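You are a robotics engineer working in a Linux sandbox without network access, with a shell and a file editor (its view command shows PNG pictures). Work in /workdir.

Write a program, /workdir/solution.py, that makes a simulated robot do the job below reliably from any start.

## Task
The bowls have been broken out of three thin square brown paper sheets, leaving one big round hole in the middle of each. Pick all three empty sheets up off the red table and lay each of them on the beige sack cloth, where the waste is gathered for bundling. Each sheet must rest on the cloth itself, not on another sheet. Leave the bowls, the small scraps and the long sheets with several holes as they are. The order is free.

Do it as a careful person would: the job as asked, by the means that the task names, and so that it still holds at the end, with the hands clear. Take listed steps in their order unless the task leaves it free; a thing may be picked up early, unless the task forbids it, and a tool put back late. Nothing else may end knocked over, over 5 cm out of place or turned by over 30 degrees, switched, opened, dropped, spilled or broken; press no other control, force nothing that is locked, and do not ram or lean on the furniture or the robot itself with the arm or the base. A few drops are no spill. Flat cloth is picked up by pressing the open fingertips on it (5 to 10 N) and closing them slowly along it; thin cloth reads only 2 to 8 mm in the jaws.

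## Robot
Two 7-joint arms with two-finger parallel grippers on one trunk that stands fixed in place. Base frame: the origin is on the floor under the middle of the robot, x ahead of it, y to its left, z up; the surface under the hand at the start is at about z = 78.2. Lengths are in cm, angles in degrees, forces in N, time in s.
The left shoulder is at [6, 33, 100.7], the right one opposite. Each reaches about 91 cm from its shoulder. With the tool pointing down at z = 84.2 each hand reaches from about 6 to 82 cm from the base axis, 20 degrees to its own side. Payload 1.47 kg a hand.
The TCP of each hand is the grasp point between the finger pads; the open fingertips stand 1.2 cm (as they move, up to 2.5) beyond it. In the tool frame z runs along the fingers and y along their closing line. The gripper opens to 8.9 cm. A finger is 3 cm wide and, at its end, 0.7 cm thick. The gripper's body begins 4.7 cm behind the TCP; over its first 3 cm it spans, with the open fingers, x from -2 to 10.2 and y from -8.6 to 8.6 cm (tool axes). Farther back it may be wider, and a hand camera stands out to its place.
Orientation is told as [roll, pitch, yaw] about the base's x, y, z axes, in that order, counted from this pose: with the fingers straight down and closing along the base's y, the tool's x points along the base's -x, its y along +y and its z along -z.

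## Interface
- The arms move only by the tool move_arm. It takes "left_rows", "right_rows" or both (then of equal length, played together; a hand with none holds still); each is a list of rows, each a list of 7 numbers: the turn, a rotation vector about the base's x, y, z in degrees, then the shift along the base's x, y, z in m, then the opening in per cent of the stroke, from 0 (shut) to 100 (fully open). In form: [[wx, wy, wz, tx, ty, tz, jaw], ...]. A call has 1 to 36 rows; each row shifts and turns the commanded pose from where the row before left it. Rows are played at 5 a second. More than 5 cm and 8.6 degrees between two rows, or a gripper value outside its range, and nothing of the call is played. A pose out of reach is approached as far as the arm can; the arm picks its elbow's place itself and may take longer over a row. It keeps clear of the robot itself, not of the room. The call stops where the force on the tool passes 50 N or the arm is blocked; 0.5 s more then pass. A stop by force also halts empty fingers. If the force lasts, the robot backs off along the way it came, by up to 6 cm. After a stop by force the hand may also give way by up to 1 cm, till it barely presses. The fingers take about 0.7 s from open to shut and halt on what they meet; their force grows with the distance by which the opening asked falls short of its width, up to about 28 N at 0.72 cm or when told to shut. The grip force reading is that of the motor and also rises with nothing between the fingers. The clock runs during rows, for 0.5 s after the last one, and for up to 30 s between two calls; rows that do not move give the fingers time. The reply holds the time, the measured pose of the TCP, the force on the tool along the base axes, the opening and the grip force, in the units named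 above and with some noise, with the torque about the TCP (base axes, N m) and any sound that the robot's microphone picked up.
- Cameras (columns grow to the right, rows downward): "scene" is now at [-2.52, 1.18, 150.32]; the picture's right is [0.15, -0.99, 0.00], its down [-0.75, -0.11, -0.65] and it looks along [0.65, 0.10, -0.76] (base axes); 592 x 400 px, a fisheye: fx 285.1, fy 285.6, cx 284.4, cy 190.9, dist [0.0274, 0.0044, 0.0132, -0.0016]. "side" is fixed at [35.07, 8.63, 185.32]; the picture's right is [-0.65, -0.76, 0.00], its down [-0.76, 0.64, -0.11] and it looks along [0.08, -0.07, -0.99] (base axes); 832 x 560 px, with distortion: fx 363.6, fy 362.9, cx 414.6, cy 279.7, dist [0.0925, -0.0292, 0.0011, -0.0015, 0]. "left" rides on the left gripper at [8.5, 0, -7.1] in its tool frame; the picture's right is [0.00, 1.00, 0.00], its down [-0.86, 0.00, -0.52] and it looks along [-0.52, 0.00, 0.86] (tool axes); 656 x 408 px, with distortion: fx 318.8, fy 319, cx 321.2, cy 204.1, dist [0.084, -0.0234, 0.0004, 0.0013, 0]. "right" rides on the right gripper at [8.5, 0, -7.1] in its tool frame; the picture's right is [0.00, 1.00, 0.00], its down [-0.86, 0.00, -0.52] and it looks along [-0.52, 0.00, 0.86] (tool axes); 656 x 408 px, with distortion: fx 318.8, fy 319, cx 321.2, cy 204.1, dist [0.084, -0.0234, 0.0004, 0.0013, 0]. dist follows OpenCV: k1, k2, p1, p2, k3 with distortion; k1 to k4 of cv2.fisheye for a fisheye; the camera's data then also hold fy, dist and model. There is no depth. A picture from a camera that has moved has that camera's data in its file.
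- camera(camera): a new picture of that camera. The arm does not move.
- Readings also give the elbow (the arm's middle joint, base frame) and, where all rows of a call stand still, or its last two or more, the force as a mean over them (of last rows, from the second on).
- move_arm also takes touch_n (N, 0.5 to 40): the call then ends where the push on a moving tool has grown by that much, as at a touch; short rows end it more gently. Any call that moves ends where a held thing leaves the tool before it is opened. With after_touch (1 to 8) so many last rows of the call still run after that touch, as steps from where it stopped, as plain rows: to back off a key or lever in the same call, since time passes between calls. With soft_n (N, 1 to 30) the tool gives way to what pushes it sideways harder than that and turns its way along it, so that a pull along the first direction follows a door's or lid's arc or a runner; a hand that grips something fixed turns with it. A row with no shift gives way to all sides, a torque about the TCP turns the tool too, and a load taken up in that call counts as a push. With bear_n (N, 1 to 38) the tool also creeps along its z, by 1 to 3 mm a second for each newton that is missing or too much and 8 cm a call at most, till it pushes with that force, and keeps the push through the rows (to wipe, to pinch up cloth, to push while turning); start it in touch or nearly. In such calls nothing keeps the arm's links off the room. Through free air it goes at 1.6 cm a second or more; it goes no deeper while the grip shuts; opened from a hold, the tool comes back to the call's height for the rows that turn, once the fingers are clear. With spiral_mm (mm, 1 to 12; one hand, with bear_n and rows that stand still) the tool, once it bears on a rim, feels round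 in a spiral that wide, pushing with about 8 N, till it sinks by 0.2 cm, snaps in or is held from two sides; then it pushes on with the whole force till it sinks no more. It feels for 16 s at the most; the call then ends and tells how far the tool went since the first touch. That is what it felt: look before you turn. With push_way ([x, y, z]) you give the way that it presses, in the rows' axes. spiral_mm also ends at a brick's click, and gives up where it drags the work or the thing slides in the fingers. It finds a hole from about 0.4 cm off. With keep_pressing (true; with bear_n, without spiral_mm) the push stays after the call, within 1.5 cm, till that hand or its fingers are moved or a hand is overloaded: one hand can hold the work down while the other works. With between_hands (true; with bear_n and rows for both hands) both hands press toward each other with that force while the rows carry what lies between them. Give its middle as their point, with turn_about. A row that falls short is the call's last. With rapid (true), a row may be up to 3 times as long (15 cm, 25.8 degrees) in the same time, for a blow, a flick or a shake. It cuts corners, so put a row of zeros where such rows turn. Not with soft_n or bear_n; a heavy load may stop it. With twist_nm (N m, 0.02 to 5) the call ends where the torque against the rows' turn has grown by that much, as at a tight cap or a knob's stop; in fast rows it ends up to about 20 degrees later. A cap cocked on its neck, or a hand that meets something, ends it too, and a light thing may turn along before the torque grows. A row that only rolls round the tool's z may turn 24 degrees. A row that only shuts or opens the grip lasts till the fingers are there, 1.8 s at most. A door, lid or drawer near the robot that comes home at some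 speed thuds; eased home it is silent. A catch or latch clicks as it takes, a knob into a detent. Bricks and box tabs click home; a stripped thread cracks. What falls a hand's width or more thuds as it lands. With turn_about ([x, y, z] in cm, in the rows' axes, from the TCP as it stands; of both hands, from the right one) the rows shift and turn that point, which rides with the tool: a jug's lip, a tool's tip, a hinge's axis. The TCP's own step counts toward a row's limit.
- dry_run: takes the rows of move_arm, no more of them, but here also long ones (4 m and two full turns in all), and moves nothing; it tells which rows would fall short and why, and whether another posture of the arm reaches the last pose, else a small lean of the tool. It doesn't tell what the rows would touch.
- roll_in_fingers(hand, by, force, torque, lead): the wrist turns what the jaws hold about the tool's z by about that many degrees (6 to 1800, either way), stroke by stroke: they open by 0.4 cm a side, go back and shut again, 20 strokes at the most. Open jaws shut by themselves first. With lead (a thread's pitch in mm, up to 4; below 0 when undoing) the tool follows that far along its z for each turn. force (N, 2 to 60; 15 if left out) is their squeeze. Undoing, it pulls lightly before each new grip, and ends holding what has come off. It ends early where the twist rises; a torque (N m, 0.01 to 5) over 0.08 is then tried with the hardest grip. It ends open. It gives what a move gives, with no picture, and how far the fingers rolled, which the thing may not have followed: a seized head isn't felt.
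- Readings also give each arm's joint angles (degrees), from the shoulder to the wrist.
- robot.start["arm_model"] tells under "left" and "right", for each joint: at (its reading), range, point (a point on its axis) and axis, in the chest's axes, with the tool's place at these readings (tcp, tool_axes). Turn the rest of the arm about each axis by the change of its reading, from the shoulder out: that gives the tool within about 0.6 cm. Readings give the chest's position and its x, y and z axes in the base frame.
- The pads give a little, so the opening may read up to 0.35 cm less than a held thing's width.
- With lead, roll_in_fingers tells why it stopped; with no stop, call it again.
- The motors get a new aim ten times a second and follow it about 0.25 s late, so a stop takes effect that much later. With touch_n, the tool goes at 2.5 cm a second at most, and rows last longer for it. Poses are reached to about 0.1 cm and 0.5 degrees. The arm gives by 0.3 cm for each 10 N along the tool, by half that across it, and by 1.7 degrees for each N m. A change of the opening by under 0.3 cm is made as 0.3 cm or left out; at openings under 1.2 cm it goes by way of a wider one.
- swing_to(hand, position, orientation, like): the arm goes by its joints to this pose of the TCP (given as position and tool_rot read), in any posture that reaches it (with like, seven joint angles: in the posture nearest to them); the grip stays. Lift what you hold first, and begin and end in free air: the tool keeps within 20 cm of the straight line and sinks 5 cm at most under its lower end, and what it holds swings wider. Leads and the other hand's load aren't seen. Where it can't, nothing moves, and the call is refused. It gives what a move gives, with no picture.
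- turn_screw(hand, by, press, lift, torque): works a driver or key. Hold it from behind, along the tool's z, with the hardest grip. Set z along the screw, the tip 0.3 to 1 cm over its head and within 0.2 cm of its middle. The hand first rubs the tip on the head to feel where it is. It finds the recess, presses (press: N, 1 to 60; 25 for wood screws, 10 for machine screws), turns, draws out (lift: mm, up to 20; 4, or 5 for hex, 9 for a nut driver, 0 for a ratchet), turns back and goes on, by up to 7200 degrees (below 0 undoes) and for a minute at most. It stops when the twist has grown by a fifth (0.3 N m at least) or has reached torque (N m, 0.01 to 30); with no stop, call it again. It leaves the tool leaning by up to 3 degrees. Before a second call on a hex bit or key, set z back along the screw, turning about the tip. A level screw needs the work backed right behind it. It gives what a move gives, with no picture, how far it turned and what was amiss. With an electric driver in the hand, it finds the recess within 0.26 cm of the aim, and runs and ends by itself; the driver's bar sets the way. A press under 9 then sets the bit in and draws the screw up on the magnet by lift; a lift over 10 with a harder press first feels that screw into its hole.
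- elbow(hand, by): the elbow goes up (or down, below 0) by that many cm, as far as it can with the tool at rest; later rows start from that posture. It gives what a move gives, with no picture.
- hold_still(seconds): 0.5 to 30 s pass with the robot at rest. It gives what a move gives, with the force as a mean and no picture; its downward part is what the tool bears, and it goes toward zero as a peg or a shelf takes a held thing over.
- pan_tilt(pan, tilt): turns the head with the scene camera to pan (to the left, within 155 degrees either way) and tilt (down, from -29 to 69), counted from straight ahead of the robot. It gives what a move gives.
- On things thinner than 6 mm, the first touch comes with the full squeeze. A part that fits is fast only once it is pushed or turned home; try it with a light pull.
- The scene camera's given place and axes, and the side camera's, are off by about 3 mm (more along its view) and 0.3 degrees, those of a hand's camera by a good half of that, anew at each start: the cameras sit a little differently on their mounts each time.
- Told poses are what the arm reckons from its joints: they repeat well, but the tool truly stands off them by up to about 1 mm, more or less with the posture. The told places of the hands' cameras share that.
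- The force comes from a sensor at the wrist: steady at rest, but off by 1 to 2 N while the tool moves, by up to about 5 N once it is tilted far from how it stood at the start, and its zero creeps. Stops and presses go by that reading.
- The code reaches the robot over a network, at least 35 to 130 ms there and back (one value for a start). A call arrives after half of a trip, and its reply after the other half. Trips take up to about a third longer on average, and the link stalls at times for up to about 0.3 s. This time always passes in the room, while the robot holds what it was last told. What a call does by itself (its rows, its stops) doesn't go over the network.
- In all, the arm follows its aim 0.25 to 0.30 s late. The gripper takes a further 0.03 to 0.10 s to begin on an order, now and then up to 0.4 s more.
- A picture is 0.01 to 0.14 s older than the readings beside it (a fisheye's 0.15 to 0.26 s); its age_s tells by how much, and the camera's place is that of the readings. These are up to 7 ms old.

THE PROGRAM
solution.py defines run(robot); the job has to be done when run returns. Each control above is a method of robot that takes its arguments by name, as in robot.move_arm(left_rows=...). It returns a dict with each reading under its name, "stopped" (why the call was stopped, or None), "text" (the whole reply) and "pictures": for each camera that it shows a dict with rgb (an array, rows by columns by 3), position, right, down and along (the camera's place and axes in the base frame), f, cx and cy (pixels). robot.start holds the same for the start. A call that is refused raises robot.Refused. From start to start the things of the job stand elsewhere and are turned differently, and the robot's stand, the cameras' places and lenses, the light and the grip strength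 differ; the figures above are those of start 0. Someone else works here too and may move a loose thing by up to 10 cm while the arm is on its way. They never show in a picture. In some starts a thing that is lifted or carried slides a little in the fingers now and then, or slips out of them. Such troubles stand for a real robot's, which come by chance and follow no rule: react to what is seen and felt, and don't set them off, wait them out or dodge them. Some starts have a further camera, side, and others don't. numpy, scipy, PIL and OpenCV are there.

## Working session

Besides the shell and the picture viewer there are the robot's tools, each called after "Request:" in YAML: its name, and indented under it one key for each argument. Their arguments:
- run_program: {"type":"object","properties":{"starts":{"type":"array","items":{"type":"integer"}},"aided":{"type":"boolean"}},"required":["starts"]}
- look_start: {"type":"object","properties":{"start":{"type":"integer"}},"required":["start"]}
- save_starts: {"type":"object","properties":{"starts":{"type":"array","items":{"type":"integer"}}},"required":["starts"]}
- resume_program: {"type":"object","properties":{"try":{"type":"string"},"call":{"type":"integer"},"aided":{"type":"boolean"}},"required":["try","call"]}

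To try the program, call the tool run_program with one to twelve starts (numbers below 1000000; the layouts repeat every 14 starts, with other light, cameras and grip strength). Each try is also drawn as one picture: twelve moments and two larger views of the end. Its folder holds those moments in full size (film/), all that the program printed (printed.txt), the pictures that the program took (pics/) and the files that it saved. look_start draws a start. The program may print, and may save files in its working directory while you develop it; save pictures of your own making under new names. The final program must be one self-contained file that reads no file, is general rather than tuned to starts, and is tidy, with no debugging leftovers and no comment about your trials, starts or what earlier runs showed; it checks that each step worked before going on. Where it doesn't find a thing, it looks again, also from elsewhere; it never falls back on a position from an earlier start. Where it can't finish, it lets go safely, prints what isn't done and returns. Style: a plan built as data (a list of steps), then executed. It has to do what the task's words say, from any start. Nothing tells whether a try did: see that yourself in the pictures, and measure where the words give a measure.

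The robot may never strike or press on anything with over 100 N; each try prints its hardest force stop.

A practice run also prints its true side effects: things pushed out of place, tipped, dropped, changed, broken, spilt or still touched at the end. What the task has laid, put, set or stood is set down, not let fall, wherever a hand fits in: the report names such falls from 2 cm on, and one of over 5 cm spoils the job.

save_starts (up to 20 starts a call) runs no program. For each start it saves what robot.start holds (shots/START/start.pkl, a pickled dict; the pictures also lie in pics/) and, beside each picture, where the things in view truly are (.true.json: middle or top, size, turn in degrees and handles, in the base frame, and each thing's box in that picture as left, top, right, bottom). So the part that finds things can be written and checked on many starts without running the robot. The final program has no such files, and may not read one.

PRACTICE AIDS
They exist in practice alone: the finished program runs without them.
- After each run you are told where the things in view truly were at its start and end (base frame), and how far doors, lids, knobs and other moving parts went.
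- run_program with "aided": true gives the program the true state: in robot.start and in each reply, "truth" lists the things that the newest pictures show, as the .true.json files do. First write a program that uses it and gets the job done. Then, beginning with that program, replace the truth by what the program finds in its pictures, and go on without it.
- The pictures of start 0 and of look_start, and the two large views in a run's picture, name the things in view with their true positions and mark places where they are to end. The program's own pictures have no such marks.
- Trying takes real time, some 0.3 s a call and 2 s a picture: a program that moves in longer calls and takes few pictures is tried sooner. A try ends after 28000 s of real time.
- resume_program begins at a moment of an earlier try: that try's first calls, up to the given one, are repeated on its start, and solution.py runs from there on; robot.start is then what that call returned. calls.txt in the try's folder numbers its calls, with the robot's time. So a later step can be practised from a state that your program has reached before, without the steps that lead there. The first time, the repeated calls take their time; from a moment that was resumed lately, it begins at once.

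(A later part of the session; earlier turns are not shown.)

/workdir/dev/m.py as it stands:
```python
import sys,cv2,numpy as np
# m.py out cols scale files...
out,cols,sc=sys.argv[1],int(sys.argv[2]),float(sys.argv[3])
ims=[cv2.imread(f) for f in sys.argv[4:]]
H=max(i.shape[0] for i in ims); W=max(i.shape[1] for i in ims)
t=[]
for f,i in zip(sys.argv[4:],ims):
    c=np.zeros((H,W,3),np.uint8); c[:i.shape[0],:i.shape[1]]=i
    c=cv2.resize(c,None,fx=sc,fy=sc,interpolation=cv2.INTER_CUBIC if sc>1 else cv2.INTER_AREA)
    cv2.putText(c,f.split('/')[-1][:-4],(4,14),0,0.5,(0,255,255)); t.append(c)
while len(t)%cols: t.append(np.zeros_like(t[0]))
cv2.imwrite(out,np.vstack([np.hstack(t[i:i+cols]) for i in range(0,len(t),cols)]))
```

Request:
run_program:
  starts: [9,13,17,22,0]
  aided: true

```text
start 9: the program ran to its end; ended at 410 s after 230 calls; force stops 0; side effects: none; picture: runs/035_start9/film.png
truly, at the start (base frame, cm): pressed paper sheet middle [39.5, 17.0, 78.5], turned 91.0 degrees; sack cloth middle [80.7, -30.9, 79.0], its own corners [[69.3, 0.1, 78.3], [54.2, -44.8, 78.5], [91.3, -62.5, 79.4], [107.5, -14.9, 78.8]], 94% lying open; pressed paper sheet middle [39.5, -6.9, 78.4], turned -90.0 degrees; pressed paper sheet middle [36.6, -33.6, 78.5], turned 94.0 degrees; paper offcut middle [61.3, 16.8, 78.7], turned -89.0 degrees; paper offcut middle [64.6, 14.5, 78.5], turned -86.0 degrees; paper offcut middle [65.1, 18.7, 78.7], turned -90.0 degrees; long paper trimming middle [63.6, 21.0, 79.2], its own corners [[56.8, 26.6, 79.0], [60.0, 22.0, 79.6], [71.0, 16.0, 78.5], [57.9, 27.5, 78.9]], 100% lying open; paper offcut middle [60.2, 22.3, 78.5], turned -90.0 degrees; paper offcut middle [63.4, 22.4, 78.9], turned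 -89.0 degrees; paper offcut middle [62.3, 23.0, 78.7], turned -90.0 degrees; paper offcut middle [62.0, 26.6, 80.9], turned -99.0 degrees; paper offcut middle [70.4, 21.3, 80.6], turned -90.0 degrees; paper offcut middle [61.6, 27.9, 78.4], turned -90.0 degrees; long paper trimming middle [74.6, 27.7, 81.6], its own corners [[73.1, 34.4, 80.7], [70.4, 23.7, 81.7], [76.2, 22.4, 82.0], [75.9, 31.3, 81.4]], 100% lying open; foil paper bowl middle [70.9, 31.2, 79.9], turned -60.0 degrees
truly, at the end (base frame, cm): pressed paper sheet middle [86.3, -45.9, 79.8], turned 71.0 degrees; sack cloth middle [80.6, -30.9, 78.8], its own corners [[69.6, 0.2, 78.3], [53.6, -45.9, 78.5], [91.4, -62.4, 79.0], [107.8, -14.8, 78.8]], 96% lying open; pressed paper sheet middle [67.6, -37.6, 80.1], turned 71.0 degrees; pressed paper sheet middle [80.3, -18.7, 80.0], turned 71.0 degrees; kitchen scale middle [43.0, 69.0, 79.1], turned -90.0 degrees
truly, parts that move: kitchen scale tare button slides from 0 (shut) to 2 (open) mm: -0 at the start, -0 to -0 on the way, -0 at the end
                                                                                                                                                                                                                                                                                                                                                                                                                                                                                                                                                                                                                                                                                                                                                                                                                                                                                                                                                                                                                                                                                                                                                                                                                                                                                                                                                              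                                                                                                                                                                                                                                                                                                                                                                                                                                                                                                                                                                                                                                                                                                                                                                                                                                                                                                                                                                                                                                                                                                       
DROPPED flipped k=1 f=0.10 P(48.7,-0.3,83.9 y-7 t0)
Looking again: test flip
All three sheets lie on the cloth, side by side.

start 13: the program ran to its end; ended at 368 s after 203 calls; force stops 0; side effects: none; picture: runs/035_start13/film.png
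truly, at the start (base frame, cm): pressed paper sheet middle [35.5, 29.2, 78.5], turned 103.0 degrees; sack cloth middle [75.7, -30.9, 79.0], its own corners [[64.3, 0.0, 78.3], [49.2, -44.8, 78.5], [86.3, -62.5, 79.4], [102.5, -14.9, 78.8]], 94% lying open; pressed paper sheet middle [33.7, 3.0, 78.4], turned 123.0 degrees; pressed paper sheet middle [32.3, -32.2, 78.5], turned 75.0 degrees; paper offcut middle [56.3, 16.8, 78.7], turned -89.0 degrees; paper offcut middle [59.6, 14.4, 78.5], turned -86.0 degrees; paper offcut middle [55.2, 22.3, 78.5], turned -90.0 degrees; paper offcut middle [60.1, 18.7, 78.7], turned -90.0 degrees; long paper trimming middle [58.6, 21.0, 79.2], its own corners [[51.8, 26.6, 79.0], [55.0, 22.0, 79.6], [66.0, 16.0, 78.5], [52.9, 27.5, 78.9]], 100% lying open; paper offcut middle [57.4, 23.0, 78.7], turned -90.0 degrees; paper offcut middle [58.4, 22.4, 78.9], turned -89.0 degrees; paper offcut middle [57.0, 26.6, 80.9], turned -99.0 degrees; paper offcut middle [65.4, 21.3, 80.6], turned -90.0 degrees; paper offcut middle [56.6, 27.9, 78.4], turned -90.0 degrees
truly, at the end (base frame, cm): pressed paper sheet middle [62.0, -37.1, 80.5], turned 71.0 degrees; sack cloth middle [75.5, -31.0, 78.8], its own corners [[64.5, 0.1, 78.3], [48.6, -45.8, 78.5], [86.2, -62.5, 79.0], [102.6, -14.9, 78.8]], 96% lying open; pressed paper sheet middle [81.8, -45.5, 79.9], turned 71.0 degrees; pressed paper sheet middle [73.1, -17.7, 79.9], turned -74.0 degrees; kitchen scale tare button middle [29.4, 63.5, 80.1], slid to -0.0 (shut 0.0, open 0.2); kitchen scale middle [38.0, 69.0, 79.1], turned -90.0 degrees
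truly, parts that move: kitchen scale tare button slides from 0 (shut) to 2 (open) mm: -0 at the start, -0 to -0 on the way, -0 at the end
                                                                                                                                                                                                                                                                                                                                                                                                                                                                                                                                                                                                                                                                                                                                                                                                                                                                                                                                                                                                                                                                                                                                                                                                                                                                                                                                                                                                                                                                                                                                                                                                                                                                                                                                                                                                                                                                                                                                                                                                                                                                                                                                                                                                                                                                                                                                                     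                                                                           
Looking again: the sheet has moved
DROPPED flipped k=2 f=0.80 P(68.4,-14.6,79.9 y-19 t0)
Looking again: test flip
All three sheets lie on the cloth, side by side.

start 17: the program ran to its end; ended at 364 s after 202 calls; force stops 0; side effects: none; picture: runs/035_start17/film.png
truly, at the start (base frame, cm): pressed paper sheet middle [39.0, 35.5, 78.5], turned -35.0 degrees; sack cloth middle [80.7, -25.9, 79.0], its own corners [[69.3, 5.0, 78.3], [54.2, -39.8, 78.5], [91.3, -57.5, 79.4], [107.5, -9.9, 78.8]], 94% lying open; pressed paper sheet middle [40.6, 0.3, 78.4], turned -56.0 degrees; pressed paper sheet middle [41.5, -27.2, 78.5], turned -46.0 degrees; paper offcut middle [61.3, 21.8, 78.7], turned -89.0 degrees; paper offcut middle [64.6, 19.4, 78.5], turned -86.0 degrees; paper offcut middle [60.2, 27.3, 78.5], turned -90.0 degrees; paper offcut middle [65.1, 23.7, 78.7], turned -90.0 degrees; long paper trimming middle [63.6, 26.0, 79.2], its own corners [[56.8, 31.6, 79.0], [60.0, 27.0, 79.6], [71.0, 21.0, 78.5], [57.9, 32.5, 78.9]], 100% lying open; paper offcut middle [62.4, 28.0, 78.7], turned -90.0 degrees; paper offcut middle [63.4, 27.4, 78.9], turned -89.0 degrees; paper offcut middle [62.0, 31.6, 80.9], turned -99.0 degrees; paper offcut middle [70.4, 26.3, 80.6], turned -90.0 degrees; paper offcut middle [61.6, 32.9, 78.4], turned -90.0 degrees; long paper trimming middle [74.6, 32.7, 81.6], its own corners [[73.2, 39.4, 80.7], [70.4, 28.7, 81.7], [76.2, 27.4, 82.0], [75.9, 36.2, 81.4]], 100% lying open; foil paper bowl middle [70.9, 36.2, 79.9], turned -60.0 degrees
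truly, at the end (base frame, cm): pressed paper sheet middle [77.6, -13.6, 80.0], turned 39.0 degrees; sack cloth middle [80.5, -26.1, 78.8], its own corners [[69.4, 5.1, 78.3], [53.6, -40.9, 78.5], [91.3, -57.5, 79.2], [107.6, -9.9, 78.8]], 96% lying open; pressed paper sheet middle [85.8, -41.0, 80.0], turned -108.0 degrees; pressed paper sheet middle [64.3, -33.4, 80.6], turned -106.0 degrees; kitchen scale tare button middle [34.4, 68.5, 80.1], slid to -0.0 (shut 0.0, open 0.2); kitchen scale middle [43.0, 74.0, 79.1], turned -90.0 degrees
truly, parts that move: kitchen scale tare button slides from 0 (shut) to 2 (open) mm: -0 at the start, -0 to -0 on the way, -0 at the end
                                                                                                                                                                                                                                                                                                                                                                                                                                                                                                                                                                                                                                                                                                                                                                                                                                                                                                                                                                                                                                                                                                                                                                                                                                                                                                                                                                                                                                                                                                                                                                                                                                                                                                                                                                             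                                                                                                                                                                                                                                                                                                                                                                                                                                                                                                                                                                                                                                                                                      
DROPPED flipped k=1 f=0.80 P(73.8,-10.9,79.8 y-12 t0)
Looking again: test flip
All three sheets lie on the cloth, side by side.

start 22: the program ran to its end; ended at 535 s after 372 calls; force stops 0; side effects: none; picture: runs/035_start22/film.png
truly, at the start (base frame, cm): pressed paper sheet middle [33.6, 22.9, 78.5], turned -158.0 degrees; sack cloth middle [75.7, -25.9, 79.0], its own corners [[64.3, 5.0, 78.3], [49.2, -39.8, 78.5], [86.3, -57.5, 79.4], [102.5, -9.9, 78.8]], 94% lying open; pressed paper sheet middle [37.2, -1.9, 78.4], turned 74.0 degrees; pressed paper sheet middle [36.2, -37.8, 78.5], turned 14.0 degrees; paper offcut middle [56.3, 21.8, 78.7], turned -89.0 degrees; paper offcut middle [59.6, 19.4, 78.5], turned -86.0 degrees; paper offcut middle [60.1, 23.7, 78.7], turned -90.0 degrees; paper offcut middle [55.2, 27.3, 78.5], turned -90.0 degrees; long paper trimming middle [58.6, 26.0, 79.2], its own corners [[51.8, 31.6, 79.0], [55.0, 27.0, 79.6], [66.0, 21.0, 78.5], [52.9, 32.5, 78.9]], 100% lying open; paper offcut middle [58.4, 27.4, 78.9], turned -89.0 degrees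; paper offcut middle [57.4, 28.0, 78.7], turned -90.0 degrees; paper offcut middle [57.0, 31.6, 80.9], turned -99.0 degrees; paper offcut middle [65.4, 26.3, 80.6], turned -90.0 degrees
truly, at the end (base frame, cm): pressed paper sheet middle [81.1, -40.8, 80.1], turned 160.0 degrees; sack cloth middle [75.5, -26.0, 78.9], its own corners [[64.4, 5.1, 78.3], [48.8, -40.6, 78.5], [86.3, -57.5, 79.2], [102.5, -9.9, 78.8]], 95% lying open; pressed paper sheet middle [59.1, -3.5, 79.5], turned -71.0 degrees; pressed paper sheet middle [36.2, -37.8, 78.5], turned 14.0 degrees; kitchen scale tare button middle [29.4, 68.5, 80.1], slid to -0.0 (shut 0.0, open 0.2); kitchen scale middle [38.0, 74.0, 79.1], turned -90.0 degrees
truly, parts that move: kitchen scale tare button slides from 0 (shut) to 2 (open) mm: -0 at the start, -0 to -0 on the way, -0 at the end
                                                                                                                                                                                                                                                                                                                                                                                                                                                                                                                                                                                                                                                                                                                                                                                                                                                                                                                                                                                                                                                                                                                                                                                                                                                                                                                                                                                                                                                                                                                                                                                     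                                                                                                                                                                                                                                                                                                                                                                                                                                                                                                                                                                                                                                                                                                                                                                           
Looking again: the sheet has moved
Looking again: the sheet has moved
Looking again: the sheet has moved
Looking again: the sheet has moved
Looking again: the sheet has moved
Not done: only 1 of 3 sheets lie well on the cloth.

start 0: the program ran to its end; ended at 434 s after 242 calls; force stops 0; side effects: none; picture: runs/035_start0/film.png
truly, at the start (base frame, cm): pressed paper sheet middle [36.5, 29.0, 78.5], turned -10.0 degrees; sack cloth middle [80.7, -20.9, 79.0], its own corners [[69.3, 10.0, 78.3], [54.2, -34.8, 78.5], [91.3, -52.5, 79.4], [107.5, -4.9, 78.8]], 94% lying open; pressed paper sheet middle [37.7, 7.7, 78.4], turned -177.0 degrees; pressed paper sheet middle [40.8, -17.6, 78.5], turned 107.0 degrees; paper offcut middle [61.3, 26.8, 78.7], turned -89.0 degrees; paper offcut middle [60.2, 32.3, 78.5], turned -90.0 degrees; paper offcut middle [64.6, 24.4, 78.5], turned -86.0 degrees; long paper trimming middle [63.6, 31.0, 79.2], its own corners [[56.8, 36.6, 79.0], [60.0, 32.0, 79.6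], [71.0, 26.0, 78.5], [57.9, 37.5, 78.9]], 100% lying open; paper offcut middle [65.1, 28.7, 78.7], turned -90.0 degrees; paper offcut middle [62.4, 33.0, 78.7], turned -90.0 degrees; paper offcut middle [63.4, 32.4, 78.9], turned -89.0 degrees; paper offcut middle [62.0, 36.6, 80.9], turned -99.0 degrees; paper offcut middle [61.6, 37.9, 78.4], turned -90.0 degrees; paper offcut middle [70.4, 31.3, 80.6], turned -90.0 degrees; long paper trimming middle [74.6, 37.7, 81.6], its own corners [[73.2, 44.4, 80.7], [70.4, 33.7, 81.7], [76.2, 32.4, 82.0], [75.9, 41.2, 81.4]], 100% lying open; foil paper bowl middle [70.9, 41.2, 79.9], turned -60.0 degrees
truly, at the end (base frame, cm): pressed paper sheet middle [77.5, -8.3, 79.4], turned 17.0 degrees; sack cloth middle [80.9, -20.8, 78.8], its own corners [[70.5, 10.6, 78.3], [53.5, -35.4, 78.5], [91.0, -52.4, 79.1], [108.5, -5.3, 78.8]], 97% lying open; pressed paper sheet middle [86.5, -35.6, 79.8], turned 160.0 degrees; pressed paper sheet middle [67.0, -29.2, 80.2], turned 69.0 degrees; kitchen scale tare button middle [34.4, 73.5, 80.1], slid to -0.0 (shut 0.0, open 0.2); kitchen scale middle [43.0, 79.0, 79.1], turned -90.0 degrees
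truly, parts that move: kitchen scale tare button slides from 0 (shut) to 2 (open) mm: -0 at the start, -0 to -0 on the way, -0 at the end
                                                                                                                                                                                                                                                                                                                                                                                                                                                                                                                                                                                                                                                                                                                                                                                                                                                                                                                                                                                                                                                                                                                                                                                                                                                                                                                                                                                                                                                                                                                                                                                                                                                                                                                                                                                                                                                                                                                                                                                                                                                                                                                                                                                                                                                                                                                                                     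                       
Looking again: the sheet has moved
DROPPED flipped k=1 f=0.80 P(73.6,-6.9,79.9 y-18 t0)
Looking again: test flip
Looking again: the sheet does not follow the fingers
All three sheets lie on the cloth, side by side.
```

```bash
cd /workdir/dev && grep -v '^      \. ' ../runs/035_start22/printed.txt | sed -n '/DROPPED/,$p' | head -12 | cut -c1-260; grep -B3 -m1 "has moved" <(sed -n '/DROPPED/,$p' ../runs/035_start22/printed.txt) | cut -c1-200; fs=$(ls ../runs/035_start22/pics/*.png | tail -9); echo $fs | sed 's#../runs/035_start22/pics/##g'; python3 m.py v.png 3 0.6 $(ls ../runs/035_start22/pics/*_{right,left}.png | sort | tail -5 | head -3)
```

```text
DROPPED flipped k=1 f=0.50 P(58.6,-6.4,81.5 y-17 t0)
Looking again: test flip
      TRUTH scene [((36.2, -37.8, 78.5), 14.0, 0), ((59.1, -3.5, 79.5), -71.0, 172), ((81.1, -40.8, 80.1), 160.0, 5)] [[75.5, -26.0, 78.9]]
 185.0 survey [] ->  laid [P(81.1,-41.0,80.0 y-20 t0)] waiting [P(59.4,-3.5,79.0 y20 t0) P(36.7,-37.9,78.5 y13 t0)] cloth P(75.9,-26.4,78.7 y-22 t0 h19.6,25.0) edge [-0.0, 24.56] gaps [] margins [0.3] dry=6
 189.2 look_down [] ->  P(59.5,-3.9,79.2 y23 t0) edge 24.55 table 78.23 dry=6
Looking again: the sheet has moved
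      REFUSED swing_to was refused: it found no way there; nothing moved
 219.9 survey [] ->  laid [P(81.1,-41.1,80.0 y-20 t0)] waiting [P(59.4,-3.6,79.0 y20 t0) P(36.7,-37.9,78.5 y13 t0)] cloth P(75.9,-26.5,78.7 y-22 t0 h19.6,25.0) edge [-0.0, 24.56] gaps [] margins [0.3] dry=6
 223.8 look_down [] ->  P(59.6,-3.8,79.2 y23 t0) edge 24.55 table 78.23 dry=6
Looking again: the sheet has moved
 253.8 survey [] ->  laid [P(81.0,-41.1,80.0 y-20 t0)] waiting [P(59.4,-3.6,79.0 y19 t0) P(36.6,-37.9,78.5 y13 t0)] cloth P(75.9,-26.5,78.7 y-22 t0 h19.5,25.0) edge [-0.0, 24.56] gaps [] margins [0.2] dry=6
 258.3 look_down [] ->  P(59.6,-3.9,79.2 y23 t0) edge 24.55 table 78.23 dry=6
 189.2 look_down [] ->  P(59.5,-3.9,79.2 y23 t0) edge 24.55 table 78.23 dry=6
      . 191.3 r [57.81, -2.88, 81.88] [0.1, 0.2, -30.3] F[-0.8, 0.4, 0.4] w0.0 q[31, 34, -1, 95, 1, 51, -120]  ['[59.1, -3.5, 79.5] -71.0 172']
      . 193.1 r [57.79, -2.82, 80.65] [0.1, 0.1, -30.3] F[-0.5, 0.0, 0.7] w0.0 q[31, 35, -1, 95, 1, 50, -120] touch ['[59.1, -3.5, 79.5] -71.0 172']
Looking again: the sheet has moved
373_right.png 376_right.png 380_scene.png 383_scene.png 386_scene.png 389_scene.png 391_right.png 395_scene.png 397_right.png
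```

View /workdir/dev/v.png

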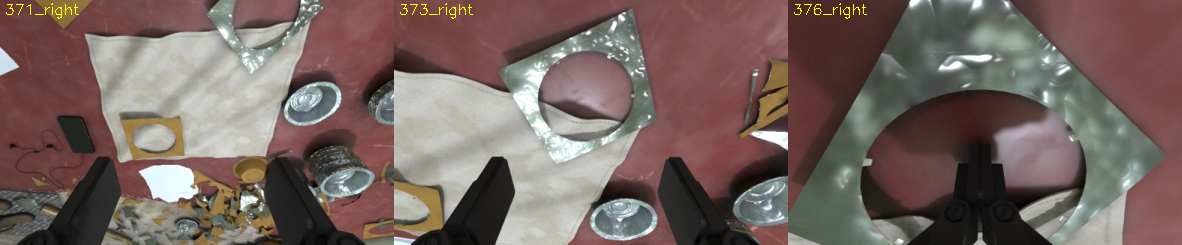

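```bash
cd /workdir/dev; cat build.sh; wc -l p*.py; cat p1_head.py p2_vision.py
```

```text
#!/bin/sh
cd /workdir/dev
P="p1_head.py p2_vision.py p3_arms.py p4_plan.py p5_job.py"
if [ "$1" = final ]; then cat $P > ../solution.py
else cat $P p9_debug.py $2 > ../solution.py; fi
python3 -c "import ast;ast.parse(open('/workdir/solution.py').read())"
   60 p1_head.py
  261 p2_vision.py
  142 p3_arms.py
  404 p4_old.py
  160 p4_plan.py
  385 p5_job.py
   60 p9_debug.py
   36 phantom.py
 1508 total
"""Lay the three holed paper sheets side by side on the sack cloth.

A sheet is too thin to pinch off the table, so it is slid by its hole part way over the
table's front edge, taken there by its faces, carried low, and laid down far edge first.
Lengths are in cm, angles in degrees, places in the robot's base frame.
"""
from dataclasses import dataclass

import cv2
import numpy as np
from scipy import ndimage
from scipy.optimize import least_squares
from scipy.spatial.transform import Rotation

UP = np.array([0.0, 0.0, 1.0])

SHEET_COUNT = 3
HALF_SIDE = 8.8
HOLE_RADIUS = 6.7
SHEET_RISE = 0.25           # a sheet's middle plane over the table
CLOTH_RISE = 0.5            # the cloth's hem over the table
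LAID_RISE = 1.8             # a sheet's middle plane on the wavy cloth
TABLE_GUESS = 78.2          # replaced by the height felt at the first touch

BROWN = 0.065               # yellowness, over the table's, from which a pixel is paper
RED = 0.06                  # redness from which a pixel is table


class Failed(Exception):
    """A step did not do what it should."""


def turn(axis, degrees):
    return Rotation.from_euler(axis, degrees, degrees=True).as_matrix()


def heading(degrees):
    return turn("z", degrees)[:, 0]


def bearing(way):
    return float(np.degrees(np.arctan2(way[1], way[0])))


def wrap(degrees, period):
    return (degrees + period / 2) % period - period / 2


def on_level(point, z):
    return np.array([point[0], point[1], z], float)


def apart(a, b):
    return float(np.hypot(a[0] - b[0], a[1] - b[1]))


def without(thing, things):
    return [other for other in things if other is not thing]


# ---------------------------------------------------------------------------- seeing

@dataclass
class Patch:
    """A flat rectangle: its middle, its axes (columns, the last one normal), its half sides."""
    centre: np.ndarray
    axes: np.ndarray
    half: tuple = (HALF_SIDE, HALF_SIDE)

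    @property
    def yaw(self):
        return bearing(self.axes[:, 0])

    def world(self, local):
        return self.centre + np.asarray(local, float) @ self.axes[:, :2].T

    def local(self, points):
        return (np.asarray(points, float) - self.centre) @ self.axes[:, :2]

    def corners(self):
        return self.world(np.array([[1, 1], [-1, 1], [-1, -1], [1, -1]]) * self.half)

    def grid(self, cell):
        """Points all over the patch; the first index runs along its first axis."""
        a, b = (np.arange(-h, h + cell / 2, cell) for h in self.half)
        return self.world(np.stack(np.meshgrid(a, b, indexing="ij"), axis=-1))

    def depth(self, points):
        """How far inside the outline points lie (below 0: outside)."""
        return (np.array(self.half) - np.abs(self.local(points))).min(-1)

    def margin(self, other):
        """How far the other patch stays inside this one (below 0: it sticks out)."""
        return float(self.depth(other.corners()).min())

    def gap(self, other):
        """The clear width between two patches, seen from above (below 0: they overlap)."""
        ways = np.array([heading(p.yaw + k) for p in (self, other) for k in (0, 90)]).T
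        a, b = self.corners() @ ways, other.corners() @ ways
        return float(np.maximum(a.min(0) - b.max(0), b.min(0) - a.max(0)).max())


def level(centre, yaw=0.0, half=(HALF_SIDE, HALF_SIDE)):
    return Patch(np.array(centre, float), turn("z", yaw), half)


class View:
    """One picture, with its colours split into the measures that tell the things apart."""

    def __init__(self, picture):
        self.picture = picture
        self.position = np.array(picture["position"], float)
        self.axes = np.array([picture[k] for k in ("right", "down", "along")], float).T
        r, g, b = cv2.split(cv2.GaussianBlur(picture["rgb"].astype(np.float32), (0, 0), 0.7))
        self.light = r + g + b
        self.red = (r - g) / (self.light + 100)
        self.yellow = (g - b) / (self.light + 100)
        table = (self.red > RED) & (self.red > 2 * self.yellow)
        if table.sum() > 500:
            self.yellow -= np.median(self.yellow[table])
        self.paper = self.yellow

    def accept_foil(self, cloth):
        """Count a sheet's foil side as paper too: it is bright, and less red than the cloth."""
        red, yellow = self.sample(cloth.grid(1.0), self.red, self.yellow)
        beige = red[(red < RED) & (yellow < 0.035)]
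        limit = (np.median(beige) if len(beige) > 500 else 0.02) - 0.007
        foil = np.clip(BROWN + 8 * (limit - self.red), 0.0, 2 * BROWN)
        self.paper = np.maximum(self.yellow, foil * (self.light > 220))

    def pixels(self, points):
        """Columns and rows of base-frame points; far outside where the lens cannot see them."""
        p = self.picture
        x, y, z = np.moveaxis((points - self.position) @ self.axes, -1, 0)
        k = list(p.get("dist", [])) + [0.0] * 5
        off = np.arctan2(np.hypot(x, y), z)
        if p.get("model") == "fisheye":
            seen = off < 1.1
            bent = off * np.polyval([k[3], k[2], k[1], k[0], 1.0], off ** 2)
            u, v = (w * bent / np.maximum(np.hypot(x, y), 1e-9) for w in (x, y))
        else:
            seen = off < 0.95
            a, b = (np.where(seen, w / np.maximum(z, 1e-9), 0.0) for w in (x, y))
            r2 = a * a + b * b
            gain = np.polyval([k[4], k[1], k[0], 1.0], r2)
            u = a * gain + 2 * k[2] * a * b + k[3] * (r2 + 2 * a * a)
            v = b * gain + 2 * k[3] * a * b + k[2] * (r2 + 2 * b * b)
        return (np.where(seen, p["f"] * u + p["cx"], -99.0),
                np.where(seen, p.get("fy", p["f"]) * v + p["cy"], -99.0))

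    def sample(self, points, *layers):
        """The layers' values at base-frame points, NaN outside the picture."""
        columns, rows = self.pixels(points)
        values = [ndimage.map_coordinates(layer, [rows, columns], order=1, cval=np.nan)
                  for layer in layers]
        return values if len(values) > 1 else values[0]


def sheet_template(yaw, cell):
    """Weights that sum to 1 over a paper square with a clear hole and clear surroundings."""
    span = np.arange(-16, 16 + cell / 2, cell)
    local = np.stack(np.meshgrid(span, span, indexing="ij"), axis=-1) @ turn("z", yaw)[:2, :2]
    radius, box = np.linalg.norm(local, axis=-1), np.abs(local).max(-1)
    paper = (radius > HOLE_RADIUS + 0.2) & (box < HALF_SIDE - 0.2)
    hole = radius < HOLE_RADIUS - 1.0
    around = (box > HALF_SIDE + 1.0) & (box < HALF_SIDE + 2.4)
    weights = paper / paper.sum() - 0.7 * hole / hole.sum() - 0.5 * around / around.sum()
    return weights.astype(np.float32)


def find_sheets(view, area, least=0.4):
    """The sheets that lie in the plane of a patch, best match first; no paper counts twice."""
    cell, yaws = 0.5, np.arange(-45, 45, 5.0)
    points, templates = area.grid(cell), [sheet_template(yaw, cell) for yaw in yaws]
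    paper = (view.sample(points, view.paper) > BROWN).astype(np.float32)
    sheets = []
    while True:
        scores = np.array([cv2.filter2D(paper, -1, template, borderType=cv2.BORDER_CONSTANT)
                           for template in templates])
        if scores.max() < least:
            return sheets
        k, i, j = np.unravel_index(scores.argmax(), scores.shape)
        sheets.append(Patch(points[i, j], area.axes @ turn("z", yaws[k])))
        radius = np.linalg.norm(points - points[i, j], axis=-1)
        paper[(sheets[-1].depth(points) > -0.7) & (radius > HOLE_RADIUS - 0.7)] = 0.0


def sheet_outline():
    """Points along a sheet's sides and hole, and the way off the paper at each."""
    along = np.linspace(-7.5, 7.5, 16)
    sides = [heading(a)[:2] for a in (0, 90, 180, 270)]
    spokes = [heading(a)[:2] for a in np.arange(0, 360, 6)]
    points = [HALF_SIDE * n + t * np.array([-n[1], n[0]]) for n in sides for t in along]
    points += [HOLE_RADIUS * n for n in spokes]
    return np.array(points), np.array([n for n in sides for _ in along] + [-n for n in spokes])


def trace_outline(view, sheet, reach):
    """Which outline points have a paper edge within reach, and where those edges are."""
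    points, ways = sheet_outline()
    offsets = np.linspace(-reach, reach, 31)
    probes = sheet.world(points[:, None] + offsets[:, None] * ways[:, None])
    profile = view.sample(probes, view.paper)
    inner, outer = profile[:, :3].mean(1), profile[:, -3:].mean(1)
    found = (inner > BROWN) & (inner - outer > 0.035) & np.isfinite(profile).all(1)
    share = np.clip((profile[found] - outer[found, None]) / (inner - outer)[found, None], 0, 1)
    shift = reach * (2 * share.mean(1) - 1)
    return found, sheet.world(points[found] + shift[:, None] * ways[found])


def fit_sheet(view, sheet, least=0.3):
    """Shift and turn a sheet in its plane until its outline fits the picture, or None.

    Blur makes the paper look narrower at every edge, and an error in height scales it.
    """
    _, ways = sheet_outline()
    on_hole = np.arange(len(ways)) >= 64

    def changed(change):
        return Patch(sheet.world(change[:2]), sheet.axes @ turn("z", change[2]))

    def misses(change):
        blur, scale = change[3:]
        hits = changed(change).local(edges) * (1 + scale)
        return blur + np.where(on_hole[found], HOLE_RADIUS - np.linalg.norm(hits, axis=1),
                               (hits * ways[found]).sum(1) - HALF_SIDE)

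    best = np.zeros(5)
    for reach in (1.5, 1.4, 1.2):
        found, edges = trace_outline(view, changed(best), reach)
        if found.mean() < least * 0.6:
            return None
        best = least_squares(misses, best, loss="cauchy", f_scale=0.25,
                             bounds=([-3, -3, -20, -0.4, -0.08], [3, 3, 20, 0.5, 0.08])).x
    return changed(best) if (np.abs(misses(best)) < 0.5).sum() >= least * len(ways) else None


def measure_sheets(view, area):
    fits = [fit_sheet(view, sheet) for sheet in find_sheets(view, area)]
    return [sheet for sheet in fits if sheet]


def find_edge(view, z, y_from, y_to):
    """The table's front edge as the factors of x = a * y + b, or None."""
    cell = 0.1
    strip = Patch(np.array([32.0, (y_from + y_to) / 2, z]), np.eye(3), (20, (y_to - y_from) / 2))
    points = strip.grid(cell)[:, ::5]
    red, yellow = view.sample(points, view.red, view.yellow)
    table = ndimage.binary_opening((red > RED) & (yellow < 0.035), np.ones((12, 1)))
    rows, columns = table.argmax(0), np.arange(table.shape[1])
    before = np.maximum(rows - 8, 0)
    bare = (rows > 8) & (red[before, columns] < 0.7 * RED)
    x, y = points[rows[bare], columns[bare], :2].T
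    if len(x) < 12:
        return None
    lines = [(a, b) for a in np.linspace(-0.15, 0.15, 31) for b in (x - a * y)[::2]]
    near = max((np.abs(x - a * y - b) < 0.35 for a, b in lines), key=np.sum)
    if near.sum() < max(12, 0.5 * len(x)) or np.ptp(y[near]) < 12:
        return None
    return np.polyfit(y[near], x[near], 1)


def fit_rectangle(points, votes, patch):
    """Turn a patch and move its sides, so that it holds the largest sum of votes."""
    near = np.all(np.abs(patch.local(points)) < np.array(patch.half) + 7, axis=-1) & (votes != 0)
    points, votes = points[near], votes[near]
    fits = []
    for yaw in patch.yaw + np.arange(-8, 8.1, 0.5):
        frame = Patch(patch.centre, turn("z", yaw))
        local = frame.local(points)
        bounds = np.array([[-h, h] for h in patch.half])
        for axis in (0, 1, 0, 1):
            low, high = bounds[1 - axis]
            band = (local[:, 1 - axis] > low) & (local[:, 1 - axis] < high)
            order = np.argsort(local[band, axis])
            places, total = local[band, axis][order], np.cumsum(votes[band][order])
            start = np.where(places < 0, total, np.inf).argmin()
            end = np.where(places > 0, total, -np.inf).argmax()
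            bounds[axis] = places[start], places[end]
        fits.append((total[end] - total[start],
                     Patch(frame.world(bounds.mean(1)), frame.axes, tuple(np.ptp(bounds, 1) / 2))))
    return max(fits, key=lambda fit: fit[0])[1]


def find_cloth(view, z, sheets, rough=None):
    """The largest beige rectangle in reach; its first axis points away from the robot."""
    cell = 0.5
    points = Patch(np.array([80.0, 0.0, z]), np.eye(3), (50, 80)).grid(cell)
    red, yellow, light = view.sample(points, view.red, view.yellow, view.light)
    covered = np.zeros(red.shape, bool)
    for sheet in sheets:
        covered |= np.abs(sheet.local(points)).max(-1) < HALF_SIDE + 1.0
    table = (red > RED) & (yellow < 0.035)
    if not table.any():
        return None
    usual = np.median(light[table])
    beige = (red - yellow < 0.45 * np.median((red - yellow)[table])) & (light > 1.1 * usual)
    beige &= (yellow > -0.005) & (yellow < BROWN) & ~covered
    if rough is None:
        solid = ndimage.binary_opening(ndimage.binary_closing(beige | covered, iterations=2),
                                       iterations=6)
        labels, count = ndimage.label(solid)
        if not count:
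            return None
        largest = 1 + np.argmax(ndimage.sum(beige, labels, range(1, count + 1)))
        spots = points[labels == largest][:, :2].astype(np.float32)
        middle, sides, angle = cv2.minAreaRect(spots)
        yaw = wrap(angle, 90)
        sides = sides[::-1] if round((angle - yaw) / 90) % 2 else sides
        rough = Patch(on_level(middle, z), turn("z", yaw), (sides[0] / 2, sides[1] / 2))
    hidden = covered | ~(light > 0.45 * usual)
    votes = np.where(hidden, 0.0, np.where(beige, 1.0, -1.0))
    if min(rough.half) < HALF_SIDE:
        return None
    cloth = fit_rectangle(points, votes, fit_rectangle(points, votes, rough))
    inside = np.all(np.abs(cloth.local(points)) < cloth.half, axis=-1)
    if min(cloth.half) < 1.8 * HALF_SIDE or votes[inside].sum() < 0.6 * (~hidden)[inside].sum():
        return None
    return cloth
```

```bash
cd /workdir/dev; cat p3_arms.py p4_plan.py
```

```text
# ---------------------------------------------------------------------------- moving

STROKE = 8.87
TIP = 2.42                  # how far the fingertips stand beyond the TCP, shut or nearly so
DOWN = np.diag([-1.0, 1.0, -1.0])
SHOULDERS = {"left": np.array([6.0, 33.0]), "right": np.array([6.0, -33.0])}
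UPRIGHT_REACH = 62.0        # from a shoulder; farther out the hand has to lean
UPRIGHT_POSTURE = [80.0, -30.0, -45.0, 115.0, -20.0, 85.0, -140.0]
LYING_POSTURE = [60.0, 15.0, 30.0, 140.0, -90.0, 70.0, 65.0]


@dataclass
class Pose:
    """Where a hand is to be: its TCP, its tool axes (columns) and its opening."""
    position: np.ndarray
    axes: np.ndarray
    opening: float

    def shifted(self, shift):
        return Pose(self.position + shift, self.axes, self.opening)


def upright(position):
    return Pose(np.array(position, float), DOWN, STROKE)


def watching(hand, spot, target):
    """A pose at or short of a spot, from which the hand's camera sees past the fingers."""
    shoulder = on_level(SHOULDERS[hand], spot[2])
    position = shoulder + (spot - shoulder) * min(1.0, 55 / apart(spot, shoulder))
    way = target - position
    lean = np.degrees(np.arctan2(np.hypot(way[0], way[1]), -way[2])) - 23.0
    return Pose(position, turn("z", bearing(way)) @ turn("y", -lean) @ DOWN, STROKE)


def towing(hand, start, course):
    """Tool axes for a tow: upright and narrow side first, or leaning where that cannot reach."""
    side, out = 1 if hand == "left" else -1, start[:2] - SHOULDERS[hand]
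    lean = min(2.2 * (np.linalg.norm(out) - UPRIGHT_REACH), 40.0)
    if lean <= 0:
        return turn("z", 60 * side + wrap(course - 60 * side, 180)) @ DOWN
    return turn("z", bearing(out)) @ turn("y", -lean) @ turn("z", 90 * side) @ DOWN


def lying(pitch):
    """Tool axes with one finger over the other, pointing along x and down by pitch."""
    return turn("y", pitch - 90) @ turn("z", -90) @ DOWN


def rows_between(start, end, step, step_turn):
    spin = Rotation.from_matrix(end.axes @ start.axes.T).as_rotvec(degrees=True)
    shift = end.position - start.position
    count = int(max(np.linalg.norm(shift) / step, np.linalg.norm(spin) / step_turn)) + 1
    openings = np.linspace(start.opening, end.opening, count + 1)[1:]
    return [[float(v) for v in (*spin / count, *shift / count / 100, min(100, 100 * o / STROKE))]
            for o in openings]


class Arms:
    """The robot's controls in terms of poses, with the newest readings."""

    def __init__(self, robot):
        self.robot = robot
        self.reading = dict(robot.start)
        self.opening = {hand: self.width(hand) for hand in ("left", "right")}

    def call(self, control, **arguments):
        try:
            reply = getattr(self.robot, control)(**arguments)
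        except self.robot.Refused as refusal:
            raise Failed(f"{control} was refused: {refusal}") from refusal
        self.reading.update(reply)
        return reply

    def view(self, camera):
        return View(self.call("camera", camera=camera)["pictures"][camera])

    def width(self, hand):
        return self.reading[f"{hand}_gripper_width"]

    def pose(self, hand):
        return Pose(np.array(self.reading[f"{hand}_position"], float),
                    turn("xyz", self.reading[f"{hand}_tool_rot"]) @ DOWN, self.opening[hand])

    def rows(self, hand, path, step, step_turn):
        return [row for start, end in zip([self.pose(hand), *path], path)
                for row in rows_between(start, end, step, step_turn)]

    def play(self, hand, path, step=4.0, step_turn=7.0, **options):
        """Go along a path of poses; returns why the hand was stopped, or None."""
        rows = self.rows(hand, path, step, step_turn)
        for first in range(0, len(rows), 36):
            part = rows[first:first + 36]
            stopped = self.call("move_arm", **{f"{hand}_rows": part}, **options)["stopped"]
            self.opening[hand] = part[-1][-1] * STROKE / 100
            if stopped:
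                return stopped
        return None

    def is_at(self, hand, goal, within=0.6):
        now = self.pose(hand)
        off = Rotation.from_matrix(goal.axes @ now.axes.T).magnitude()
        return np.linalg.norm(goal.position - now.position) < within and np.degrees(off) < 3

    def follow(self, hand, path, **options):
        """Go along a path, with a second go at its end if the hand stays short of it."""
        stopped = self.play(hand, path, **options)
        if not stopped and not self.is_at(hand, path[-1]):
            stopped = self.play(hand, path[-1:], **options)
        return stopped

    def move(self, hand, *path, **options):
        """Go along a path, and fail unless the hand gets to its end."""
        stopped = self.follow(hand, path, **options)
        if stopped or not self.is_at(hand, path[-1]):
            raise Failed(f"the {hand} hand did not get there: {stopped or 'out of reach'}")

    def swing(self, hand, goal, posture):
        """Go through free air by the joints, ending near a posture far from their limits."""
        angles = Rotation.from_matrix(goal.axes @ DOWN).as_euler("xyz", degrees=True)
        self.call("swing_to", hand=hand, position=goal.position.tolist(),
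                  orientation=angles.tolist(), like=posture)

    def set_jaws(self, hand, opening):
        self.opening[hand] = opening
        self.call("move_arm", **{f"{hand}_rows": [[0.0] * 6 + [100 * opening / STROKE]]})

    def can_reach(self, hand, path):
        rows = self.rows(hand, path, 400.0, 360.0)
        return "every row is in reach" in self.call("dry_run", **{f"{hand}_rows": rows})["text"]

    def touch_down(self, hand, lowest, sure_below):
        """Sink until the hand touches; a stop above sure_below counts once it repeats."""
        for _ in range(5):
            before = self.pose(hand)
            goal = Pose(on_level(before.position, lowest), before.axes, before.opening)
            if not self.play(hand, [goal], step=0.3, touch_n=2.5):
                return False
            z = self.pose(hand).position[2]
            if z < sure_below or before.position[2] - z < 0.2:
                break
        return True


# ---------------------------------------------------------------------------- planning

HOLD_BACK = 3.3             # a sheet at the edge has its middle this far inside it
STAGING = 8.0               # slanting tows end this far inside: at the edge they flick it off
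SPOTS = np.arange(2.0, 20.1, 2.0)       # where along the edge the right hand can take it
BEST_SPOT = 12.0
TOW_LAG = 5.3               # a towed sheet's middle trails the shut fingers by this
BITE = 3.0                  # how far the fingers reach over the sheet
ENTRY_PITCH, CARRY_PITCH, LAY_PITCH, LEAVE_PITCH = 30.0, 15.0, 20.0, 36.0
ENTRY_OPENING = 4.0
CARRY_HEIGHT = 4.2          # of the sheet's far side over the table
LAY_CREEP = 0.6             # a sheet slides this far forward as the jaws open
WANTED_GAP, WANTED_MARGIN = 2.8, 1.1
LEAST_MARGIN = -3.0         # the cloth's hem is not straight, so a corner may seem to stick out
REGIONS = [(1, -1), (-1, -0.9), (-0.45, 1), (1, 1), (-1, 1)]    # of the cloth, in order of use


@dataclass
class Hold:
    """How a sheet lies in the right hand: its middle from the TCP, and its turn."""
    ahead: float
    left: float
    yaw: float

    def sheet(self, tool):
        plane = tool.axes[:, [2, 0, 1]]
        return Patch(tool.position + plane @ [self.ahead, self.left, 0],
                     plane @ turn("z", self.yaw))

    def rim(self):
        """How far short of the sheet's middle the fingers' line meets its outline."""
        inward = [heading(self.yaw + k) for k in (-90, 0, 90)]
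        return min((HALF_SIDE - self.left * n[1]) / n[0] for n in inward if n[0] > 0.01)

    def tool(self, flat, height, slope, pitch=None, opening=0.0):
        """The hand's pose for a sheet that would lie like the flat patch if let down.

        Its far side is at the given height, and it rises from there by slope. Open jaws may
        be steeper than that, by pitch; the near side then lies on the lower finger.
        """
        tilted = turn("z", flat.yaw) @ turn("y", slope)
        middle = on_level(flat.centre, height) + HALF_SIDE * (heading(flat.yaw) - tilted[:, 0])
        plane = tilted @ turn("z", -self.yaw)
        contact = middle - plane @ [self.rim(), self.left, 0]
        axes = plane @ lying(0.0 if pitch is None else pitch - slope)
        return Pose(contact + axes @ [0, opening / 2, self.rim() - self.ahead], axes, opening)


def slack(pitch, slope):
    """The opening at which a sheet lies loosely between fingers that are steeper than it."""
    return BITE * np.sin(np.radians(pitch - slope)) + 1.25


def grips(sheet, edge):
    """The ways to take a sheet that hangs over the edge, best first: (sheet, hold)."""
    options = []
    for azimuth in np.arange(0.0, 46.0, 5.0):
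        flat = level(sheet.centre, azimuth + wrap(sheet.yaw - azimuth, 90))
        frame = level(sheet.centre, azimuth)
        for left in np.arange(-4.0, 4.1, 1.0):
            hold = Hold(0.0, left, flat.yaw - azimuth)
            depth = hold.rim() - BITE
            hold.ahead = depth + TIP
            tips = frame.world([[-depth, -left - 1.5], [-depth, -left + 1.5]])
            to_table = (np.polyval(edge, tips[:, 1]) - tips[:, 0]).min()
            into_palm = -frame.local(flat.corners())[:, 0].min() - hold.ahead
            if to_table > 1.0 and into_palm < 3.5 and abs(hold.yaw) <= 35:
                cost = abs(left) + 0.15 * abs(hold.yaw) + 0.05 * abs(azimuth - 25)
                options.append((cost, flat, hold))
    return [option[1:] for option in sorted(options, key=lambda option: option[0])]


def grip_path(sheet, hold):
    """The hand's poses over the overhang, before it, round it, and on the way up with it."""
    z = sheet.centre[2]
    entry = hold.tool(sheet, z - 0.85, 0.0, ENTRY_PITCH, ENTRY_OPENING)
    before = entry.shifted(-(4.8 + 0.04 * abs(hold.yaw)) * entry.axes[:, 2])
    lift = []
    for share in (0.0, 0.35, 0.7, 1.0):
        slope, pitch = share * CARRY_PITCH, ENTRY_PITCH + share * (CARRY_PITCH - ENTRY_PITCH)
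        lift.append(hold.tool(sheet, z + 0.3, slope, pitch, slack(pitch, slope)))
    return [before.shifted(5 * UP), before, entry, *lift]


def lay_path(place, hold, table):
    """The hand's poses over a place, with the far side down, and lowering the near side."""
    start, far = level(place.centre - LAY_CREEP * heading(place.yaw), place.yaw), table + 1.0
    lowering = [hold.tool(start, far, slope, pitch, slack(pitch, slope))
                for slope, pitch in ((14, 29), (9, LEAVE_PITCH))]
    return [hold.tool(start, table + CARRY_HEIGHT, LAY_PITCH), hold.tool(start, far, LAY_PITCH),
            *lowering]


def crowding(sheet, route, obstacles):
    """How much nearer than it should, and than at first, a sheet passes things on a route."""
    stops = [sheet.centre, *route]
    places = [level(place, sheet.yaw) for a, b in zip(stops, stops[1:])
              for place in np.linspace(a, b, 12)]
    return sum(max(0.0, min(2.0, sheet.gap(thing)) - min(place.gap(thing) for place in places))
               for thing in obstacles)


def choose_slide(candidates, sheets, edge, cloth):
    """The sheet with the shortest clear route to just before a spot on the edge, and that route."""
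    options = []
    for sheet in candidates:
        x, y, z = sheet.centre
        obstacles = [cloth, *without(sheet, sheets)]
        for along in SPOTS:
            front = np.polyval(edge, along)
            spot, stage = (np.array([front + inside, along, z]) for inside in (HOLD_BACK, STAGING))
            routes = [[stage], [np.array([stage[0], y, z]), stage],
                      [np.array([min(max(x, stage[0]), front + 19), along, z]), stage]]
            if abs(y - along) <= 1.0 and x < stage[0]:
                routes = [[]]
            for route in routes:
                length = sum(map(apart, [sheet.centre, *route], [*route, spot])) + 10 * len(route)
                cost = length + 1.5 * abs(along - BEST_SPOT)
                cost += 40 * crowding(sheet, [*route, spot], obstacles)
                options.append((cost, sheet, route))
    return min(options, key=lambda option: option[0])[1:]


def free_places(cloth, sheets, twists):
    """Places on the cloth clear of the sheets, best first; far before near leaves the hand room."""
    inset = np.minimum(np.array(cloth.half) - HALF_SIDE - WANTED_MARGIN, HALF_SIDE + WANTED_GAP)
    nudges = [np.array([a, b]) for a in np.arange(-2, 6.1, 0.5) for b in np.arange(-3, 4.1, 1.0)]

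    def room(place):
        gap = min((place.gap(sheet) for sheet in sheets), default=np.inf)
        return min(gap / WANTED_GAP, (cloth.margin(place) + 2) / (WANTED_MARGIN + 2), 0.99)

    options = []
    for rank, region in enumerate(REGIONS):
        for twist in twists:
            usual = cloth.world(inset * region)
            place = max((level(cloth.world((inset - nudge) * region), cloth.yaw + twist)
                         for nudge in nudges),
                        key=lambda place: room(place) - 0.03 * apart(place.centre, usual))
            if room(place) > 0.2:
                options.append((0.6 * rank + 0.02 * abs(twist) - room(place)
                                - 10 * min(room(place), 0.5), place))
    return [place for _, place in sorted(options, key=lambda option: option[0])]


def leaves_room(cloth, laid):
    """Whether the sheets still to come find places beside those that are laid."""
    return len(laid) >= SHEET_COUNT or any(leaves_room(cloth, [*laid, place])
                                           for place in free_places(cloth, laid, [0]))


def sort_sheets(sheets, cloth):
    """Split the sheets into those that are well laid and those that have to be moved."""
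    laid = [sheet for sheet in sheets if cloth.margin(sheet) > LEAST_MARGIN
            and all(sheet.gap(other) > 0.0 for other in without(sheet, sheets))]
    while laid and not leaves_room(cloth, laid):
        laid = without(min(laid, key=lambda sheet: apart(sheet.centre, cloth.centre)), laid)
    return laid, [sheet for sheet in sheets if not any(sheet is done for done in laid)]
```

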